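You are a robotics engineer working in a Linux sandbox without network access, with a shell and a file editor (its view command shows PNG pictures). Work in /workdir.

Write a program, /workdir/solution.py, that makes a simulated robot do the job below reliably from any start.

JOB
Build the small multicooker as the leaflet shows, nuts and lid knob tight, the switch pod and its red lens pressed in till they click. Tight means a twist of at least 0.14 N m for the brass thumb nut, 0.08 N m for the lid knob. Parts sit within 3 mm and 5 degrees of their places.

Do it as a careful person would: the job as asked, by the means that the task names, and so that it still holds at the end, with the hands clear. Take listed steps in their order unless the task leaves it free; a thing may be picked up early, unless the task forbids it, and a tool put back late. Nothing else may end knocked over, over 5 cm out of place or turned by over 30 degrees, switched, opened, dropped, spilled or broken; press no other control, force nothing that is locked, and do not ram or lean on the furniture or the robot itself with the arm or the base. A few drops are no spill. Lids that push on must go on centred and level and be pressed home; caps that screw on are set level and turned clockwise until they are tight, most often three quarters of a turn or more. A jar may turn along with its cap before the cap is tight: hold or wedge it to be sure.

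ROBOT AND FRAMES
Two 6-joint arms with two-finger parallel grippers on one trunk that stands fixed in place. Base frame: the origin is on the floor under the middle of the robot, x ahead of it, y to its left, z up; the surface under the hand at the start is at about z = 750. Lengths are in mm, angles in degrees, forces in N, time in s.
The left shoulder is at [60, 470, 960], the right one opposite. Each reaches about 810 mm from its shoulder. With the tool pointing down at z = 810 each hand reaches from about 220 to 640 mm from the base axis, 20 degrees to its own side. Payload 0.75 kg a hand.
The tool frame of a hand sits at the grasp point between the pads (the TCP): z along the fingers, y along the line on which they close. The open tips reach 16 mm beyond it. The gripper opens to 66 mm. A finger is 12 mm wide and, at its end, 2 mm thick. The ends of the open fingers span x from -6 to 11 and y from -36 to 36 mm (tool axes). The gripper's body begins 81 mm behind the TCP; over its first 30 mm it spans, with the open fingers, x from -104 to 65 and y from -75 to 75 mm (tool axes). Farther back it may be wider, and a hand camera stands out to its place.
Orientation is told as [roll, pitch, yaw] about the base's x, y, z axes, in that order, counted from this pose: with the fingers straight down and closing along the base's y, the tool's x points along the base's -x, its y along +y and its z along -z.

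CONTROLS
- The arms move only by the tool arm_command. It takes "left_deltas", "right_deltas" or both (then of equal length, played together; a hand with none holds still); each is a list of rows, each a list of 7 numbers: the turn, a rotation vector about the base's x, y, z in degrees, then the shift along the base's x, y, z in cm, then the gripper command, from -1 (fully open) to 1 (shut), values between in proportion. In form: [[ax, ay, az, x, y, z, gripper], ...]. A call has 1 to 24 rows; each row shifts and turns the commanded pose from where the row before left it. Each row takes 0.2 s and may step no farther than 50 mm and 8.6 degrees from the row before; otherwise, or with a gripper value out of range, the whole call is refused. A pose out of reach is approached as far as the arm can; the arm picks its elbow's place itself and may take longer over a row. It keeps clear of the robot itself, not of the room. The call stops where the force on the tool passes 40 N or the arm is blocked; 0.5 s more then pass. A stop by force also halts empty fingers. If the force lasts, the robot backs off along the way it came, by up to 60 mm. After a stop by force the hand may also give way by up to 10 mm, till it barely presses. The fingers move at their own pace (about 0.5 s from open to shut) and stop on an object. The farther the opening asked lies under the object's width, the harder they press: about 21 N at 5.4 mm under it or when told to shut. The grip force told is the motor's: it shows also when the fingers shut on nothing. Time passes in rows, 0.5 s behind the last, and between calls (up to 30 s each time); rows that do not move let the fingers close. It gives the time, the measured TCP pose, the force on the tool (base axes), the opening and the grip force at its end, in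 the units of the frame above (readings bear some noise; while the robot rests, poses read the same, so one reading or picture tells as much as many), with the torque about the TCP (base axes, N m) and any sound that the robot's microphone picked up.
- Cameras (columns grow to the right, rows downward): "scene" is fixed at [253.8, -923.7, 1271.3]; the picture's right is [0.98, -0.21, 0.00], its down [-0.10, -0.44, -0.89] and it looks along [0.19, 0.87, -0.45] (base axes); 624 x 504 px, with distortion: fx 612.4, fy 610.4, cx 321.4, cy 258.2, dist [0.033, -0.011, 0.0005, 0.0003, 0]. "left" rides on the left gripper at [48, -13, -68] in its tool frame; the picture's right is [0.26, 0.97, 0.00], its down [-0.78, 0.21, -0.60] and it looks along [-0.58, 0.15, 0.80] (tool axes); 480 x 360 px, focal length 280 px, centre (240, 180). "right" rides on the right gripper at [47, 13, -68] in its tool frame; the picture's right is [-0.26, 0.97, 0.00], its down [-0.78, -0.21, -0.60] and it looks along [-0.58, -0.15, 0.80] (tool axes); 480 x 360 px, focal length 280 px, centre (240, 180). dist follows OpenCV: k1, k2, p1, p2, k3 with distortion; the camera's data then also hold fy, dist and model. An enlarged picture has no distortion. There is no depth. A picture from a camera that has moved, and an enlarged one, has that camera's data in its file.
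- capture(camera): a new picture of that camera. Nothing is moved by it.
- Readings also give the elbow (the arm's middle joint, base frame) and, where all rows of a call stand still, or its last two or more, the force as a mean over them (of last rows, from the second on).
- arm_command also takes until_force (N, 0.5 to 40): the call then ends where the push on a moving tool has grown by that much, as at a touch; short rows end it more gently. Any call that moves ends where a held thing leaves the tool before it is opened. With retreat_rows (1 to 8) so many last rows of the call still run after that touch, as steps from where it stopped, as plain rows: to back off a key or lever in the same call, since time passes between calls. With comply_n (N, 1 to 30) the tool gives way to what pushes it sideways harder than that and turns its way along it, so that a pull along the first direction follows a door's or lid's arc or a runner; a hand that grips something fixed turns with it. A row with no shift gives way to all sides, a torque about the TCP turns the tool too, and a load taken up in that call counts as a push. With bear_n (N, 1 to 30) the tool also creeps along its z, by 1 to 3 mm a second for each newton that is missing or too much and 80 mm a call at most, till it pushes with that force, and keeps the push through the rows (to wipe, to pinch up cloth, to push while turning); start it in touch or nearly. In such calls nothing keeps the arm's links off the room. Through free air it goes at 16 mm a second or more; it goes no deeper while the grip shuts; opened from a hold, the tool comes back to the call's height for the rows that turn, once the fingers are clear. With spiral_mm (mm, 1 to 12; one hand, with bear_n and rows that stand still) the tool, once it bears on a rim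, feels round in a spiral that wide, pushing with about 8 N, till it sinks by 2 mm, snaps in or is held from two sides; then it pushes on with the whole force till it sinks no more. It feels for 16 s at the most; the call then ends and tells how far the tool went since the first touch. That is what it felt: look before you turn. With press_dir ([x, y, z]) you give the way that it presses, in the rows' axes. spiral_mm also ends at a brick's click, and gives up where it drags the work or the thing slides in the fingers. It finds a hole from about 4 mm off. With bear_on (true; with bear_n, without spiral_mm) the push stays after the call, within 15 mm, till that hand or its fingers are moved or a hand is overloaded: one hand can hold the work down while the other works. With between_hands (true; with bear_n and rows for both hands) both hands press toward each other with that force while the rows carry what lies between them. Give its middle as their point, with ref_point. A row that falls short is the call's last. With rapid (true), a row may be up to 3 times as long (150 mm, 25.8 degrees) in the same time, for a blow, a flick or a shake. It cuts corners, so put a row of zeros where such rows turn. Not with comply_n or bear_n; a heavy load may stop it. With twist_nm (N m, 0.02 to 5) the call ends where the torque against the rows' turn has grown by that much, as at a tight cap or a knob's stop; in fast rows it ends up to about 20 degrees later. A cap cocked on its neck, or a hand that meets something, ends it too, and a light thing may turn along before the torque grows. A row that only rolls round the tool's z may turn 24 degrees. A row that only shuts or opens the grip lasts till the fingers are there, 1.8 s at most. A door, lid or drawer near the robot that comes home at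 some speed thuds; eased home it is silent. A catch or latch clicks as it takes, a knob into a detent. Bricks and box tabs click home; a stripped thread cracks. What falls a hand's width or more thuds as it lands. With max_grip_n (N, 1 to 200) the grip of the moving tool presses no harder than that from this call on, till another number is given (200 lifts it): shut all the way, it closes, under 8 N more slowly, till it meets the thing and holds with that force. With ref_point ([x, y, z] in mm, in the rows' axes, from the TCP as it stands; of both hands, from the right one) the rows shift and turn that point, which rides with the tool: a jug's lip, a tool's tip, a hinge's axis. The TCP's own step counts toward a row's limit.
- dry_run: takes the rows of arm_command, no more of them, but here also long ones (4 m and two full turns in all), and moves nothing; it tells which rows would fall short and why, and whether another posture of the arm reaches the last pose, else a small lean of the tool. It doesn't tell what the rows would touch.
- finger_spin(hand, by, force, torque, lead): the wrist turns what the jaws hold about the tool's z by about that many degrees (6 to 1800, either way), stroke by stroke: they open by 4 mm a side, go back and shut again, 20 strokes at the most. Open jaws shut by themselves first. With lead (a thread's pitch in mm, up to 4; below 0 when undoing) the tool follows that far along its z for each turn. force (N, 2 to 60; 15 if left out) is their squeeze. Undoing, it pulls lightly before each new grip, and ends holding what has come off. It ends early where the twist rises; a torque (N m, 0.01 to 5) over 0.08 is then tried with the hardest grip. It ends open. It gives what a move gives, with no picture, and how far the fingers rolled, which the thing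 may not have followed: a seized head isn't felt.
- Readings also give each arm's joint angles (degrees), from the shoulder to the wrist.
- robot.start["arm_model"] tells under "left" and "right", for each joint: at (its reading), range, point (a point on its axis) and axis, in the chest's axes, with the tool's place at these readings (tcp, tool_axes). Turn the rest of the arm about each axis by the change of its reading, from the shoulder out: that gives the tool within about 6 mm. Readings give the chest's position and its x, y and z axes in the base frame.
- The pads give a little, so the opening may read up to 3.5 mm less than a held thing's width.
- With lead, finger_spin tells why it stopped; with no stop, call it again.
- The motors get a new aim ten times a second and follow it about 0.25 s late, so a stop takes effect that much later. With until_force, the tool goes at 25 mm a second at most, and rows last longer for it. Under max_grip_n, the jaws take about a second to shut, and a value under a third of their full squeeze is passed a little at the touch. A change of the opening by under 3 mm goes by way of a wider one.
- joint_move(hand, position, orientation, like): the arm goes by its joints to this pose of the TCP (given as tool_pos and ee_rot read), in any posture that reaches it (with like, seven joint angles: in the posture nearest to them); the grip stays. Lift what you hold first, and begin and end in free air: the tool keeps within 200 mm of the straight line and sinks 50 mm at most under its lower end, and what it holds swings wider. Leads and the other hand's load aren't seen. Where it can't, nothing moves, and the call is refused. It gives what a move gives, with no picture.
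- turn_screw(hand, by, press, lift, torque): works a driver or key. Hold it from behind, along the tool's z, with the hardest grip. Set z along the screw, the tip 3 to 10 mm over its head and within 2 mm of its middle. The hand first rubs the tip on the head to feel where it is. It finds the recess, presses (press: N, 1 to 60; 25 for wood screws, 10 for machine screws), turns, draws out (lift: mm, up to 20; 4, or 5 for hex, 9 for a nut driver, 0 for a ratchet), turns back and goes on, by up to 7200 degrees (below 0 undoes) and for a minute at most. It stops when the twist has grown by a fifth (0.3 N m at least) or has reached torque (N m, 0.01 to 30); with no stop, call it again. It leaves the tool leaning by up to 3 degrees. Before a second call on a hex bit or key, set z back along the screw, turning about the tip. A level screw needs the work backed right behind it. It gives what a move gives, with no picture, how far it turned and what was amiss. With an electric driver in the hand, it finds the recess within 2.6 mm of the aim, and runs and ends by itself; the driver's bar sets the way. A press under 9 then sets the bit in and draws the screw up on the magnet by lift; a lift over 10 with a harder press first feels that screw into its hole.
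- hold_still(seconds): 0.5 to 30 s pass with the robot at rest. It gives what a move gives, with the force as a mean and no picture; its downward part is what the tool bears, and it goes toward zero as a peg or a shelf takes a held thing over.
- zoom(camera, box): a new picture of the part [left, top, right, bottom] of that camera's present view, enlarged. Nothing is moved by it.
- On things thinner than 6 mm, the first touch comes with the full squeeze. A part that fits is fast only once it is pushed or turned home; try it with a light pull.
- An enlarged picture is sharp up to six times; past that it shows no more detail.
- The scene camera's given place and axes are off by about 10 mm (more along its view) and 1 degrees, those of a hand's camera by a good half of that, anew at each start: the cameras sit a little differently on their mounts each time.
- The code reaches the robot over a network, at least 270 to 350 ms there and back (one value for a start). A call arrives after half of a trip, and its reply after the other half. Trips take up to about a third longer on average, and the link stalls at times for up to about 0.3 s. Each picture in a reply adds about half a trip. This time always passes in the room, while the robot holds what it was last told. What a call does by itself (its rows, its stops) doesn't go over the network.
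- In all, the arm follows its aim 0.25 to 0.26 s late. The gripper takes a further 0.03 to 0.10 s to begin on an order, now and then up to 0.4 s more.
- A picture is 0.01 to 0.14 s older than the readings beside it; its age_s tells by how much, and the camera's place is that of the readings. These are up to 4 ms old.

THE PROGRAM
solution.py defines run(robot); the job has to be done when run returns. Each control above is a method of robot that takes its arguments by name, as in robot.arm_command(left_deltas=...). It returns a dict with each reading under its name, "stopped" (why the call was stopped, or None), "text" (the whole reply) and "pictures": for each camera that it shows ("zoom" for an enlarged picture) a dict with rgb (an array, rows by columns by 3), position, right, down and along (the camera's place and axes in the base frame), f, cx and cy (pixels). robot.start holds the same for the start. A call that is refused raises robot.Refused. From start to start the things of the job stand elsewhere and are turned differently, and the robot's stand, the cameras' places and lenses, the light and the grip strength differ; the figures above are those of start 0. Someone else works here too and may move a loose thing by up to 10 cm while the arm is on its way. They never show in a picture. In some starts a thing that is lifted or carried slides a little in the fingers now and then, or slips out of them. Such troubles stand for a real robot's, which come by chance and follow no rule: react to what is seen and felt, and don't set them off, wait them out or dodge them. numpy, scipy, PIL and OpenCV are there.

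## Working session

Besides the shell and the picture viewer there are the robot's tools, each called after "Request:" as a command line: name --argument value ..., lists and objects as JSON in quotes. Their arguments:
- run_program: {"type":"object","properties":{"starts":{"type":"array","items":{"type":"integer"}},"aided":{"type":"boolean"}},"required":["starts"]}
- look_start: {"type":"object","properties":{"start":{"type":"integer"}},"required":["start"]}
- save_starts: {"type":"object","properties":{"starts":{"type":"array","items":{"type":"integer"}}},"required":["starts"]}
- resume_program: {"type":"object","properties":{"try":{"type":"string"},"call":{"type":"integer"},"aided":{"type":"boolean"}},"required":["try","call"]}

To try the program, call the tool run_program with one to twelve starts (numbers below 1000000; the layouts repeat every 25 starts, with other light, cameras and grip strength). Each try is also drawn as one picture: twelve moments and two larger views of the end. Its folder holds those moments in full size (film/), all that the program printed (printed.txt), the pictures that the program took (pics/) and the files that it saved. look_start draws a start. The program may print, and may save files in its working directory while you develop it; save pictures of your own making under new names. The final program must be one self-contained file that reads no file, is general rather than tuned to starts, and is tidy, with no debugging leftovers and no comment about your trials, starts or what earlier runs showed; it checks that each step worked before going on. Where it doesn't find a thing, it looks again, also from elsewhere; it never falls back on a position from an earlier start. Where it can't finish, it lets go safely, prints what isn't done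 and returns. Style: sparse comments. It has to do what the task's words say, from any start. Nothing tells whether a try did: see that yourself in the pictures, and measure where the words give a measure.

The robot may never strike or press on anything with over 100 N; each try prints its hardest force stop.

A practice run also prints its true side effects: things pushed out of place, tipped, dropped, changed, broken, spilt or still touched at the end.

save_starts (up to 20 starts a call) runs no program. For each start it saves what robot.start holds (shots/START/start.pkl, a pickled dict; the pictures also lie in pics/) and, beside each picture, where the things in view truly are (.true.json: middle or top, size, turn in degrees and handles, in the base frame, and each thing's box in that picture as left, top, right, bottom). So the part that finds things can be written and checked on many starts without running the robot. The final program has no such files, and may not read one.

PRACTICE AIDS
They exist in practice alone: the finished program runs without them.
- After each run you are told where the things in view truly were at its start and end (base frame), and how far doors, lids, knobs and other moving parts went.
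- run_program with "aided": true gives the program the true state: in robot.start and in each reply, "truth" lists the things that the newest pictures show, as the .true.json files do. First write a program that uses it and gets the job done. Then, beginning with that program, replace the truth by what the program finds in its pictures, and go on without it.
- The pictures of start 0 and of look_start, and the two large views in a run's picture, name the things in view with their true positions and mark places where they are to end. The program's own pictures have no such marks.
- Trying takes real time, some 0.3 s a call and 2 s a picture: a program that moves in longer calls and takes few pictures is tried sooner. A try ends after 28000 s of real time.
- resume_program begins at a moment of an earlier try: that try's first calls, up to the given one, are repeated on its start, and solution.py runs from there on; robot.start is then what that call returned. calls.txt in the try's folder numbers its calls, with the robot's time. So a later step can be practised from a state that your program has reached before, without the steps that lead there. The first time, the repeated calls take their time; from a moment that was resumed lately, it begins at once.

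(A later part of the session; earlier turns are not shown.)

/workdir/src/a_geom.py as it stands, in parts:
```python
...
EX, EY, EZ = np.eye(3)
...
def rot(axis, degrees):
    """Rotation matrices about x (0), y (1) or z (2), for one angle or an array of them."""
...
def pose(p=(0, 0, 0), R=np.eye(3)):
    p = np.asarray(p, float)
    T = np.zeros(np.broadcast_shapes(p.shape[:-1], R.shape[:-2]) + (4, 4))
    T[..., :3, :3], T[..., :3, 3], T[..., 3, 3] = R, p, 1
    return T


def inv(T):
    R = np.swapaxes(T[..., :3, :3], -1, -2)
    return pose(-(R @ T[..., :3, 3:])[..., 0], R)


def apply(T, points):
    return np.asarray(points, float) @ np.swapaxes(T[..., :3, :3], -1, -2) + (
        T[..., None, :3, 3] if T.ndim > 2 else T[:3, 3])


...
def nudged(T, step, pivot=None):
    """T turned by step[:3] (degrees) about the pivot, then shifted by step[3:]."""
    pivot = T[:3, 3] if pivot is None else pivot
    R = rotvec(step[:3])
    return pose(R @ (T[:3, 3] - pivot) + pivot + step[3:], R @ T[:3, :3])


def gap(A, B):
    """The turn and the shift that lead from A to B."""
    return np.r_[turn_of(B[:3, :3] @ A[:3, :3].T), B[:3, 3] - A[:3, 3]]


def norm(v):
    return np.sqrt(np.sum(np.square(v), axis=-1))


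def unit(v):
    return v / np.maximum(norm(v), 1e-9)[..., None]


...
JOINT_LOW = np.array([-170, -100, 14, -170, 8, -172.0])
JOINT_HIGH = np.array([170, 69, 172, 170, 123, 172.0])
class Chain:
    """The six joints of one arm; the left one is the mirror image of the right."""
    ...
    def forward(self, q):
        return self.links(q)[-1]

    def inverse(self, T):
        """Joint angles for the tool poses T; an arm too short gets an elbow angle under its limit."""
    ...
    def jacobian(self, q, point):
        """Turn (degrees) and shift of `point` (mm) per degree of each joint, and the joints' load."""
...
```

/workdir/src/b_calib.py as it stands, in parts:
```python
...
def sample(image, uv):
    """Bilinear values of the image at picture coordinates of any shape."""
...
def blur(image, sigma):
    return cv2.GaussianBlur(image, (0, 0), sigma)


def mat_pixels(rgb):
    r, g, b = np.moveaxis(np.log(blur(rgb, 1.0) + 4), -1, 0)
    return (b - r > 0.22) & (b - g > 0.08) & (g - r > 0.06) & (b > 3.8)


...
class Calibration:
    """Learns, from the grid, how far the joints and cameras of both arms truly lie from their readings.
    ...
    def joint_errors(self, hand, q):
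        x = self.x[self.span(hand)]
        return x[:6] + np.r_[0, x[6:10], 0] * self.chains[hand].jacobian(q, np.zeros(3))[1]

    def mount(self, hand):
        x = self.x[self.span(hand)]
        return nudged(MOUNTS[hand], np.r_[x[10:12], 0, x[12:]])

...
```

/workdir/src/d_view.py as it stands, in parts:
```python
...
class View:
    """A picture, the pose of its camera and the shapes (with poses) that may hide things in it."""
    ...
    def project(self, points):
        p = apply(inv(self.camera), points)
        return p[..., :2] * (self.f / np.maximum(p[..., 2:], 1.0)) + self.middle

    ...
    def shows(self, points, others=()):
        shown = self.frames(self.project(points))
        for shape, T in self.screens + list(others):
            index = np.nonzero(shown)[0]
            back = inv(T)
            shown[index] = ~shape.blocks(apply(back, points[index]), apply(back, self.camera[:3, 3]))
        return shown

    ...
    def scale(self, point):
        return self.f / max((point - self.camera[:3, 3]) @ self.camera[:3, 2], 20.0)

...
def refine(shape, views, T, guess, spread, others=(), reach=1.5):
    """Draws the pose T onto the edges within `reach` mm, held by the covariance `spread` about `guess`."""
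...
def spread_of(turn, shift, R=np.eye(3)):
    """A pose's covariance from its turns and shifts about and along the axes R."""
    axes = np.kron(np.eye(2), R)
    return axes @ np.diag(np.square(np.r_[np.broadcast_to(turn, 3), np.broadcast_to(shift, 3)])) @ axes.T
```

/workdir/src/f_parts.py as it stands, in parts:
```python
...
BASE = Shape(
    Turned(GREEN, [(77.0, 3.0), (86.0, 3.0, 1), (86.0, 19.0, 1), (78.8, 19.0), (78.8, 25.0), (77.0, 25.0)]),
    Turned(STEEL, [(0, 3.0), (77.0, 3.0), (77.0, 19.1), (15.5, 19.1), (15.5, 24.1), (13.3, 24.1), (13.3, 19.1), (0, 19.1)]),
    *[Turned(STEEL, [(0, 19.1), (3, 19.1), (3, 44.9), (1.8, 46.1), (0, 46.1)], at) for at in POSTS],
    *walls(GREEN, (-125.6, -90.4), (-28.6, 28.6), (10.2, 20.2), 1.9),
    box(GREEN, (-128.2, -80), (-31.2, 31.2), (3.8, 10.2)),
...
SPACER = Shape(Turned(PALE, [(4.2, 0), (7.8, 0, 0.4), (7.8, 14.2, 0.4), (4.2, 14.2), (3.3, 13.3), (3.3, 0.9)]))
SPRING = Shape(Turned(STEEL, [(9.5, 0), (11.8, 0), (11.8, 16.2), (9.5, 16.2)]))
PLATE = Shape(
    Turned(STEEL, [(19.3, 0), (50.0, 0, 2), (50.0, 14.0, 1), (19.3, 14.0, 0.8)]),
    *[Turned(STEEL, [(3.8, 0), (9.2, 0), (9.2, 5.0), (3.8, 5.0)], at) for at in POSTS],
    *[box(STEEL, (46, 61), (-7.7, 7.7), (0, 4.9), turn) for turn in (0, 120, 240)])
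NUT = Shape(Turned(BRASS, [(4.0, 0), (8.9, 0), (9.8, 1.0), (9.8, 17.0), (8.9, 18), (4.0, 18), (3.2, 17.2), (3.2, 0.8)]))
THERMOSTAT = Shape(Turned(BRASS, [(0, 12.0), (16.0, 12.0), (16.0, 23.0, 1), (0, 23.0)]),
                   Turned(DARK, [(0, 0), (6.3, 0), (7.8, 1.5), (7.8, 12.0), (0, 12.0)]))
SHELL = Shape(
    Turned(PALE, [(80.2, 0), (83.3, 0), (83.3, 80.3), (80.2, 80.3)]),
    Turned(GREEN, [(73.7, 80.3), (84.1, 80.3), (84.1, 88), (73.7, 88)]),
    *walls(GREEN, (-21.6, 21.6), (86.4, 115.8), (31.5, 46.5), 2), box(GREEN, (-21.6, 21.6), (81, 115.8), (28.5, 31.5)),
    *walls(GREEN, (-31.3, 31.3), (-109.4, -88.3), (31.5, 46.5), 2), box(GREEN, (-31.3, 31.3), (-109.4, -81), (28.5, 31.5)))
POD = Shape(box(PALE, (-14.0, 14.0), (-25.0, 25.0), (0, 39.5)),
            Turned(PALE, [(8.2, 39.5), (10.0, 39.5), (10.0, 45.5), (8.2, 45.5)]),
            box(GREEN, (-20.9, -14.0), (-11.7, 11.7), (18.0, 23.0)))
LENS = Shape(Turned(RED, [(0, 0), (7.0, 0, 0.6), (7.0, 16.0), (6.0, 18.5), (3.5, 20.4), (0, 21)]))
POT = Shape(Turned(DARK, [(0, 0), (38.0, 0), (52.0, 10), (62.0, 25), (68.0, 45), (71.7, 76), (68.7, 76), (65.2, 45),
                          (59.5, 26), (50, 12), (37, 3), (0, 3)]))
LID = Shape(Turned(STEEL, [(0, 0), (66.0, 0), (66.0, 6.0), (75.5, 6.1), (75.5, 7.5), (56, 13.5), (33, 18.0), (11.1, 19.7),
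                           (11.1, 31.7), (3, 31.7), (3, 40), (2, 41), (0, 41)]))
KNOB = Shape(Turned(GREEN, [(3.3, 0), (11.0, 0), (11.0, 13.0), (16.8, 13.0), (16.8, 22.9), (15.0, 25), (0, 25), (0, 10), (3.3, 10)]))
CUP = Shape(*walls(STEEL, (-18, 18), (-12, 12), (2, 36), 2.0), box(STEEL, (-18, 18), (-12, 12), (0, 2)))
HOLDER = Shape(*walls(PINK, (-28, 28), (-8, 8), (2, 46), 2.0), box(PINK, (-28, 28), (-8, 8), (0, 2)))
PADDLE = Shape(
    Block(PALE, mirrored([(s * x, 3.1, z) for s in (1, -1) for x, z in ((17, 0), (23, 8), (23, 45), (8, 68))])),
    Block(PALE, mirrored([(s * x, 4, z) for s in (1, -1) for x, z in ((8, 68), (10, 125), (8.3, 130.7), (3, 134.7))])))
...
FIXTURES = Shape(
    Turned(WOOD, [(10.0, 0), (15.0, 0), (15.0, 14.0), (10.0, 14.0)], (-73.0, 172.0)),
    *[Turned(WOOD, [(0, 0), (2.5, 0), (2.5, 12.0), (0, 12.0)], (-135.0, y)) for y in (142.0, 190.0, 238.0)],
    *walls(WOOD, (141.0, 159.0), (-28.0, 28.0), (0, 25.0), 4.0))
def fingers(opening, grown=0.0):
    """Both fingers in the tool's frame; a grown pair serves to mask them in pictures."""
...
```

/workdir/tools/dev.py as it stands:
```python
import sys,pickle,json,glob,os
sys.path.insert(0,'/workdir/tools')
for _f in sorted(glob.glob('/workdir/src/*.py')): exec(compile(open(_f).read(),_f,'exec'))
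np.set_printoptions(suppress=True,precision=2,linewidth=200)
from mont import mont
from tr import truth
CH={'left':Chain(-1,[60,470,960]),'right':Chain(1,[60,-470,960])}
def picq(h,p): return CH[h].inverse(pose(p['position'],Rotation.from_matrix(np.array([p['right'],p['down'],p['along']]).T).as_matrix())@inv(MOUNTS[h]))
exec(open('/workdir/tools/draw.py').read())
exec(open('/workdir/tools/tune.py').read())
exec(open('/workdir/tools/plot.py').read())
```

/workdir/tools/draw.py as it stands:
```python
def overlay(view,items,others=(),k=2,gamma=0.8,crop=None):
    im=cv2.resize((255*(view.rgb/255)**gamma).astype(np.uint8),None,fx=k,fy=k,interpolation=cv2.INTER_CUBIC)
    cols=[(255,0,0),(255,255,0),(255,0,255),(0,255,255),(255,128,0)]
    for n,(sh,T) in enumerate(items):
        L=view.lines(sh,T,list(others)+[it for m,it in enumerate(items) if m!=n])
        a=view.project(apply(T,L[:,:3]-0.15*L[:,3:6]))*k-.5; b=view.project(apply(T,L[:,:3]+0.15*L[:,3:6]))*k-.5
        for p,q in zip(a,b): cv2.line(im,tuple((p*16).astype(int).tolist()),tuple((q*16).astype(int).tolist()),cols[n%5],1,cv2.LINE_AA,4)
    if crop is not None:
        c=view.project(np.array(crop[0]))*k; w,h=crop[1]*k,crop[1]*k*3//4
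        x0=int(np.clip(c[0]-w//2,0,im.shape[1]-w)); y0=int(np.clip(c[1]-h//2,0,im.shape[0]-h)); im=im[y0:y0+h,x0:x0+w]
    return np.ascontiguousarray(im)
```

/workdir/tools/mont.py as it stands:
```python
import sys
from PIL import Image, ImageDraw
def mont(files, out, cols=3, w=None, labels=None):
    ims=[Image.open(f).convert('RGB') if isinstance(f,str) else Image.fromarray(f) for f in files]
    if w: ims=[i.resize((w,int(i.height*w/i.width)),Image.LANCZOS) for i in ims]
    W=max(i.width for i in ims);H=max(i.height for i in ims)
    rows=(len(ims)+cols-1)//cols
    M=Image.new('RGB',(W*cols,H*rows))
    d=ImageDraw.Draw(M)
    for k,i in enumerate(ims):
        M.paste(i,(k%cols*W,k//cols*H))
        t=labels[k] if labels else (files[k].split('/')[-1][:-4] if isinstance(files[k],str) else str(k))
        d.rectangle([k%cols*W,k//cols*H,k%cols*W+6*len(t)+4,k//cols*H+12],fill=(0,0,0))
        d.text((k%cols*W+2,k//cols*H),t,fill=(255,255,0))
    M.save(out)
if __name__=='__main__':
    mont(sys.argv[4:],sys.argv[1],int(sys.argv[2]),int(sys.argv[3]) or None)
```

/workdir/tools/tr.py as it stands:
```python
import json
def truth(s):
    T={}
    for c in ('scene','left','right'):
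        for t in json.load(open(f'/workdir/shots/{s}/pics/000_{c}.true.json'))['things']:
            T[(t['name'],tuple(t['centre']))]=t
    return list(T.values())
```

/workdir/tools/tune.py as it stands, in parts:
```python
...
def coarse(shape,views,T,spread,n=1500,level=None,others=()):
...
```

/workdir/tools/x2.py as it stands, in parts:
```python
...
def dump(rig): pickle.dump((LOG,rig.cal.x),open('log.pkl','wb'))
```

```bash
cd /workdir && cat > src/e_rig.py <<'E'


# ---------------------------------------------------------------- the arms

PLAY = np.array([0.26, 0.6, 0.33, 0.02, 0.05, 0.25])
SLACK = np.array([0.05, 0.1, 0.1, 0.15, 0.3, 0.2])
SAG = np.array([0, 0.17, 0.06, 0, 0, 0])
FULL_OPEN = 66.0


class Hand:
    """One arm. Poses given to it and told by it are true ones, not readings.

    `aim` is where the joints would come to rest but for their friction, which acts like play.
    """

    def __init__(self, rig, name):
        self.rig, self.name = rig, name
        self.chain = rig.cal.chains[name]
        self.read(rig.robot.start)
        self.aim = self.q
        self.drift = np.eye(4)
        self.width = FULL_OPEN
        self.held = self.hold = None

    def read(self, reply):
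        roll, pitch, yaw = reply[self.name + "_ee_rot"]
        told = pose(reply[self.name + "_tool_pos"], rot(2, yaw) @ rot(1, pitch) @ rot(0, roll) @ rot(1, 180))
        angles = np.delete(reply[self.name + "_joint angles"], 2)
        T, trust = self.chain.forward(angles), np.array([1, 1, 1, 0.1, 0.1, 0.1])
        J = self.chain.jacobian(angles, T[:3, 3])[0]
        self.q = angles + np.linalg.solve(J.T * trust @ J + np.eye(6), J.T * trust @ gap(T, told))
        self.opening = reply[self.name + "_opening"]
        self.force = np.array(reply.get(self.name + "_mean force", reply[self.name + "_contact_force"]))

    def tool_at(self, q):
        return self.drift @ self.chain.forward(q + self.rig.cal.joint_errors(self.name, q.reshape(-1, 6)[-1]))

    @property
    def tool(self):
        return self.tool_at(self.q)

    @property
    def camera(self):
        return self.tool @ self.rig.cal.mount(self.name)

    def readings_for(self, T):
        """The joint readings at which the tool truly has the poses T."""
        q = self.chain.inverse(inv(self.drift) @ T)
        return q - self.rig.cal.joint_errors(self.name, q.reshape(-1, 6)[-1])

    def reaches(self, T, spare=0.0):
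        q = self.readings_for(T)
        return np.all((q > JOINT_LOW + spare) & (q < JOINT_HIGH - spare), axis=-1)

    def track(self, goal, start=None, step=45.0, straight=False):
        """Joint readings, one for each row, from `start` to the true pose `goal`."""
        q0 = self.q if start is None else start
        share = np.linspace(0, 1, 25)[:, None]
        if straight:
            origin = self.tool_at(q0)
            whole = gap(origin, goal) * share
            turns = Rotation.from_rotvec(whole[:, :3], degrees=True).as_matrix()
            way = self.readings_for(pose(origin[:3, 3] + whole[:, 3:], turns @ origin[:3, :3]))
            way += (1 - share) * (q0 - way[0])
        else:
            way = q0 + share * (self.readings_for(goal) - q0)
        poses = self.chain.forward(way)
        turns = Rotation.from_matrix(poses[1:, :3, :3] @ np.swapaxes(poses[:-1, :3, :3], 1, 2)).magnitude()
        cost = np.maximum(norm(np.diff(poses[:, :3, 3], axis=0)) / step, np.degrees(turns) / min(7.2, 1 + step / 3))
        cost = np.r_[0, np.cumsum(cost + 1e-6)]
        marks = np.linspace(0, cost[-1], int(np.ceil(cost[-1])) + 1)[1:]
        return np.stack([np.interp(marks, cost, way[:, j]) for j in range(6)], -1)

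    def steadied(self, way, point):
        """The way with those of the big joints at rest that would hardly turn; the others keep `point` on course."""
        still = np.r_[np.abs(way - self.q).max(0)[:3] < [0.13, 0.2, 0.12], [False] * 3]
        J = self.chain.jacobian(way[-1], point)[0] * np.array([0.8, 0.8, 0.8, 1, 1, 0.6])[:, None]
        skipped = (way - self.q) * still
        return way - skipped + skipped @ (np.linalg.pinv(J * ~still) @ J).T

    def command(self, aim):
        return self.chain.forward(aim - SAG * self.chain.jacobian(aim, EZ)[1])

    def rows_for(self, way):
        """Rows that lead the joints along `way`, each joint's play being taken up as it turns."""
        aim, at, rows = self.aim, self.q, []
        last = self.command(aim)
        for q in way:
            moved = np.abs(q - at) > 0.03
            aim, at = np.where(moved, q + PLAY * np.sign(q - at), aim), np.where(moved, q, at)
            step = gap(last, self.command(aim))
            parts = int(max(norm(step[:3]) / 8.5, norm(step[3:]) / 49.5)) + 1
            rows += [self.row(step / parts)] * parts
            last = nudged(last, step)
        return rows, aim, at

    def row(self, step=np.zeros(6)):
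        return [float(v) for v in (*step[:3], *step[3:] / 10, 1 - 2 * self.width / FULL_OPEN)]


class Rig:
    """The robot: moves the hands and takes pictures."""

    def __init__(self, robot):
        self.robot = robot
        model = robot.start["arm_model"]
        chest = np.round(robot.start["chest position"])
        self.cal = Calibration({name: Chain(side, chest + model[name]["point"][1])
                                for name, side in (("left", -1), ("right", 1))})
        self.hands = [Hand(self, name) for name in ("left", "right")]
        self.reply = robot.start

    def take(self, reply):
        self.reply = reply
        for hand in self.hands:
            if hand.name + "_tool_pos" in reply:
                hand.read(reply)
        return reply

    def send(self, rows, **options):
        """Plays the rows of each hand; returns why that was cut short, or None."""
        count = max(len(r) for r in rows.values())
        rows = {hand: r + [hand.row()] * (count - len(r)) for hand, r in rows.items()}
        for first in range(0, count, 24):
            self.take(self.robot.arm_command(**{hand.name + "_deltas": r[first:first + 24] for hand, r in rows.items()},
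                                             **options))
            if self.reply["stopped"]:
                for hand in rows:
                    hand.aim = hand.q
                return self.reply["stopped"]
        return None

    def follow(self, ways, rest=1, touching=False, **options):
        """Leads each hand along its joint readings; unless it may be touching something, learns from where it ends."""
        plans = {hand: hand.rows_for(way) for hand, way in ways.items()}
        stopped = self.send({hand: plan[0] + [hand.row()] * rest for hand, plan in plans.items()}, **options)
        for hand, (_, aim, at) in plans.items():
            if not stopped:
                learnt = aim + np.array([0.7, 0.7, 0.7, 0.4, 0.4, 0.4]) * (hand.q - at) * (aim != hand.aim)
                hand.aim = aim if touching else np.clip(learnt, hand.q - PLAY - SLACK, hand.q + PLAY + SLACK)
        return stopped

    def line(self, hand, goal, step=12.0, point=None, **options):
        way = hand.track(goal, step=step, straight=True)
        return self.follow({hand: hand.steadied(way, apply(goal, 12 * EZ) if point is None else point)}, **options)

    def set_fingers(self, hand, width, **options):
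        hand.width = float(np.clip(width, 0, FULL_OPEN))
        return self.send({hand: [hand.row()]}, **options)

    def shoot(self, hand, box=None):
        if box is None:
            return self.take(self.robot.capture(camera=hand.name))["pictures"][hand.name]
        return self.take(self.robot.zoom(camera=hand.name, box=[float(v) for v in box]))["pictures"]["zoom"]

    def locate(self, hand, picture, learn=True):
        """Corrects the hand's pose by the grid in the picture; tells whether that could be done."""
        camera = self.cal.locate(hand.name, hand.q, picture, learn)
        if camera is not None:
            hand.drift = camera @ inv(self.cal.camera(hand.name, hand.q)[0])
        return camera is not None
E
cat > tmp/a.py <<'E'
exec(open('/workdir/tools/dev.py').read())
SH={'ceramic spacer':SPACER,'coil spring':SPRING,'heating plate':PLATE,'round thermostat':THERMOSTAT,'cooker shell':SHELL,'small black pot':POT,'steel lid':LID,'drip cup':CUP,'paddle holder':HOLDER,'rice paddle':PADDLE,'brass thumb nut':NUT,'switch pod':POD,'pilot lens':LENS,'lid knob':KNOB}
FS=fingers(66,2.5); OUT=[]
for s in range(12):
    L,X,P=pickle.load(open(f'tmp/sv{s}.pkl','rb')); cal=Calibration(CH); cal.x=X
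    V=[(e['h'],View(e['pic'],e['T'],[(FS,e['T']@inv(cal.mount(e['h'])))])) for e in L if e['T'] is not None]
    items=[]
    for t in truth(s):
        if t['name'] in SH and t['tilt']<2:
            sh=SH[t['name']]; R=rot(2,t['yaw']+(0 if 'rice' in t['name'] else 90)); T=pose(t['centre']-R@sh.centre,R); T[2,3]=t['foot_top_z'][0]
            vs=sorted([v for h,v in V if v.shows(apply(T,sh.centre)[None])[0]],key=lambda v:-v.scale(T[:3,3]))[:3]
            if not vs: continue
            sp=spread_of([.05,.05,1],[4,4,.3]); f=refine(sh,vs,coarse(sh,vs,T,sp,300),T,sp); items.append((t['name'],sh,f.T))
            if t['name']=='rice paddle': B=pose(f.T[:3,3]-[146,0,0])
            if s in (0,9): print(s,t['name'],gap(T,f.T)[2:],round(f.share,2),len(vs))
    items.append(('base',BASE,B)); items.append(('fix',FIXTURES,B))
    g=np.array([(x,y,-12) for x in range(-210,205,14) for y in range(-560,560,14) if not(-185<x<193 and abs(y)<451)])+B[:3,3]
    for h,v in V:
        lg=np.log(blur(v.rgb,.6)+4); mat=np.median(lg[mat_pixels(v.rgb)],0)
        for n,sh,T in items:
            p=apply(T,sh.skin[:,:3]+.4*sh.skin[:,3:]); nn=sh.skin[:,3:]@T[:3,:3].T
            ok=np.sum(unit(v.camera[:3,3]-p)*nn,1)>.35; i=np.nonzero(ok)[0][::max(1,ok.sum()//40)]
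            i=i[v.shows(p[i],[(a,b) for _,a,b in items])&(p[i,2]>T[2,3]+1)]
            for c,col,z in zip(sh.colours[i],sample(lg,v.project(p[i])),nn[i,2]): OUT.append((s,h,n,c,z,*(col-mat),*mat))
        i=np.nonzero(v.shows(g,[(a,b) for _,a,b in items]))[0][::5]
        for col in sample(lg,v.project(g[i])): OUT.append((s,h,'table',9,1,*(col-mat),*mat))
        for col in lg[mat_pixels(v.rgb)][::900]: OUT.append((s,h,'mat',0,1,*(col-mat),*mat))
pickle.dump(OUT,open('tmp/col.pkl','wb'))
E
time python tmp/a.py
```

```text
0 ceramic spacer [ 0.    3.83  0.18 -0.11] 0.75 3
0 ceramic spacer [-0.    3.85  0.36 -0.18] 0.74 3
0 ceramic spacer [0.   3.65 0.31 0.03] 0.74 3
0 coil spring [0.   3.86 0.31 0.07] 0.56 3
0 heating plate [-0.02  3.36  0.08 -0.99] 0.77 3
0 round thermostat [ 0.    4.08  0.39 -0.11] 0.81 2
0 cooker shell [0.72 5.35 1.75 0.63] 0.35 3
0 small black pot [-0.    3.92  0.3  -0.82] 0.48 3
0 steel lid [-0.    3.98  0.15  0.88] 0.8 3
0 drip cup [-0.26  3.63  0.38  0.53] 0.43 3
0 paddle holder [ 0.44  3.6   0.47 -0.1 ] 0.59 3
0 rice paddle [-0.12  5.13  0.77  0.98] 0.48 3
0 brass thumb nut [0.   3.78 0.32 0.13] 0.69 3
0 brass thumb nut [ 0.    3.83  0.39 -0.29] 0.71 3
0 brass thumb nut [0.   3.81 0.36 0.11] 0.79 2
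0 switch pod [ 0.3   4.05  1.26 -0.08] 0.58 3
9 ceramic spacer [-0.    1.24  1.33 -0.21] 0.8 3
9 ceramic spacer [-0.    1.39  1.32  0.07] 0.79 2
9 ceramic spacer [ 0.    1.41  1.46 -0.06] 0.77 2
9 coil spring [-0.    1.23  1.28 -0.11] 0.63 2
9 heating plate [ 0.31  0.97  1.94 -0.86] 0.69 1
9 round thermostat [-0.    1.48  1.62  0.1 ] 0.77 3
9 cooker shell [-0.52 -0.42 -0.87  1.31] 0.64 1
9 small black pot [-0.    1.13  1.85 -0.88] 0.66 3
9 steel lid [0.   2.57 3.4  0.14] 0.75 2
9 drip cup [0.12 1.23 1.44 0.03] 0.67 3
9 paddle holder [1.12 0.6  2.84 0.52] 0.51 2
9 brass thumb nut [-0.    1.31  1.47  0.08] 0.78 3
9 brass thumb nut [0.   1.38 1.73 0.38] 0.71 3
9 brass thumb nut [0.   1.45 1.56 0.23] 0.75 3
9 switch pod [ 0.4   0.65  2.47 -0.05] 0.45 3
real	0m55.825s
user	0m55.408s
sys	0m0.888s
```

```bash
cd /workdir && cat > tmp/b.py <<'E'
exec(open('/workdir/tools/dev.py').read())
O=pickle.load(open('tmp/col.pkl','rb')); n=np.array([o[2] for o in O]); c=np.array([o[3] for o in O]); A=np.array([o[4:] for o in O],float); s=np.array([o[0] for o in O]); h=np.array([o[1] for o in O])
f=np.c_[A[:,1]-A[:,2],A[:,3]-A[:,2],A[:,2]]
keys=sorted(set(zip(n,c)),key=lambda k:k[1]); im=np.full((4*230,6*260,3),255,np.uint8)
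for k,(a,b) in enumerate(keys):
    m=(n==a)&(c==b); pc=np.percentile(f[m],[10,50,90],axis=0).T
    print('%-17s %d %5d'%(a,b,m.sum()),*pc, 'top',np.median(f[m&(A[:,0]>.7)],0))
for ss in range(12): print(ss,[ (np.exp(A[(s==ss)&(h==hh),4:].mean(0)).round(), A[(s==ss)&(h==hh),5].std().round(2), np.median(f[(s==ss)&(h==hh)&(n=='table')],0)) for hh in CH])
E
python tmp/b.py | sed 's/array//g; s/np.float64//g'
```

```text
mat               0  8694 [-0.01  0.    0.02] [-0.02  0.    0.01] [-0.49 -0.    0.09] top [ 0.  0. -0.]
fix               1  1128 [-0.   0.3  0.4] [-0.56 -0.35  0.  ] [-0.72 -0.1   0.2 ] top [ 0.28 -0.27  0.01]
brass thumb nut   2  3797 [0.16 0.39 0.51] [-1.25 -0.94 -0.29] [-0.98 -0.08  0.48] top [ 0.41 -0.98  0.24]
round thermostat  2   582 [0.21 0.4  0.44] [-0.89 -0.77 -0.22] [-0.51  0.19  0.61] top [ 0.41 -0.8   0.3 ]
pilot lens        3   353 [0.62 1.11 1.37] [-0.32 -0.24 -0.03] [-1.13 -0.66 -0.25] top [ 1.13 -0.25 -0.55]
paddle holder     4   934 [0.38 0.58 0.8 ] [-0.16 -0.1  -0.03] [-0.95 -0.43  0.27] top [ 0.47 -0.14  0.2 ]
cooker shell      5   543 [-0.25 -0.1   0.04] [-0.35 -0.29 -0.23] [-0.62  0.14  0.63] top [-0.07 -0.29  0.37]
lid knob          5   599 [-0.18 -0.08  0.01] [-0.3  -0.27 -0.2 ] [-0.43  0.45  0.62] top [-0.05 -0.27  0.54]
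base              5   364 [-0.19 -0.05  0.21] [-0.32 -0.27 -0.02] [-0.45  0.18  0.55] top [-0.03 -0.27  0.34]
switch pod        5   357 [-0.11  0.01  0.16] [-0.32 -0.28 -0.23] [-0.68 -0.3   0.06] top [ 0.   -0.29 -0.24]
switch pod        6  1185 [0.2  0.24 0.28] [-0.3  -0.24 -0.19] [-0.19  0.38  0.63] top [ 0.24 -0.23  0.5 ]
ceramic spacer    6  4076 [0.14 0.24 0.27] [-0.27 -0.22 -0.15] [-0.48  0.38  0.64] top [ 0.24 -0.22  0.52]
rice paddle       6   864 [0.15 0.19 0.24] [-0.25 -0.21 -0.18] [-0.24  0.09  0.54] top [ 0.23 -0.22  0.59]
cooker shell      6   581 [0.09 0.18 0.22] [-0.31 -0.25 -0.2 ] [-0.51 -0.08  0.2 ] top [nan nan nan]
coil spring       7  1342 [0.14 0.2  0.24] [-0.22 -0.18 -0.12] [-0.53  0.03  0.51] top [ 0.22 -0.2   0.36]
steel lid         7   672 [0.19 0.22 0.25] [-0.22 -0.2  -0.19] [0.1  0.36 0.61] top [ 0.22 -0.2   0.37]
heating plate     7   920 [0.13 0.21 0.23] [-0.2  -0.19 -0.1 ] [-0.56  0.18  0.52] top [ 0.21 -0.19  0.26]
drip cup          7  1238 [0.09 0.16 0.23] [-0.21 -0.17 -0.11] [-0.58 -0.08  0.42] top [ 0.18 -0.17  0.25]
base              7   792 [-0.    0.21  0.25] [-0.23 -0.2  -0.01] [-0.13  0.4   0.67] top [ 0.21 -0.2   0.48]
round thermostat  8    59 [-0.02  0.17  0.52] [-0.87 -0.37 -0.1 ] [-1.54 -1.13 -0.27] top [nan nan nan]
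small black pot   8  1512 [0.1  0.27 0.3 ] [-0.25 -0.22 -0.06] [-1.16 -0.71 -0.21] top [ 0.26 -0.21 -0.34]
table             9  3174 [0.25 0.27 0.29] [-0.3  -0.26 -0.24] [-0.25  0.06  0.24] top [ 0.27 -0.26  0.06]
0 [(([123., 161., 199.]), (0.1), ([ 0.26, -0.25,  0.08])), (([106., 135., 164.]), (0.12), ([ 0.28, -0.26,  0.07]))]
1 [(([ 97., 122., 148.]), (0.06), ([ 0.28, -0.28,  0.05])), (([ 94., 116., 140.]), (0.08), ([ 0.28, -0.28,  0.09]))]
2 [(([115., 144., 178.]), (0.09), ([ 0.28, -0.26, -0.  ])), (([116., 140., 169.]), (0.1), ([ 0.27, -0.26,  0.08]))]
3 [(([108., 138., 170.]), (0.12), ([ 0.28, -0.26,  0.06])), (([105., 136., 170.]), (0.12), ([ 0.27, -0.26,  0.07]))]
4 [(([100., 126., 151.]), (0.12), ([ 0.27, -0.27,  0.14])), (([103., 136., 168.]), (0.1), ([ 0.27, -0.25,  0.03]))]
5 [(([ 89., 117., 150.]), (0.05), ([ 0.28, -0.28,  0.02])), (([107., 138., 171.]), (0.06), ([ 0.28, -0.26,  0.05]))]
6 [(([ 87., 112., 138.]), (0.14), ([ 0.28, -0.28,  0.1 ])), (([110., 142., 179.]), (0.07), ([ 0.27, -0.25,  0.08]))]
7 [(([108., 139., 162.]), (0.09), ([ 0.28, -0.27,  0.06])), (([127., 160., 185.]), (0.07), ([ 0.26, -0.26,  0.01]))]
8 [(([104., 136., 168.]), (0.07), ([ 0.28, -0.26,  0.07])), (([101., 135., 171.]), (0.1), ([ 0.26, -0.24,  0.02]))]
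9 [(([ 97., 134., 170.]), (0.05), ([ 0.02, -0.01, -0.06])), (([109., 146., 184.]), (0.03), ([ 0.28, -0.27,  0.13]))]
10 [(([124., 156., 190.]), (0.09), ([ 0.26, -0.26,  0.01])), (([140., 180., 225.]), (0.04), ([ 0.25, -0.25,  0.09]))]
11 [(([101., 125., 150.]), (0.1), ([ 0.28, -0.28,  0.1 ])), (([ 87., 111., 135.]), (0.12), ([ 0.27, -0.28,  0.06]))]
numpy/_core/fromnumeric.py:3860: RuntimeWarning: Mean of empty slice.
  return _methods._mean(a, axis=axis, dtype=dtype,
numpy/_core/_methods.py:136: RuntimeWarning: invalid value encountered in divide
  ret = um.true_divide(
```

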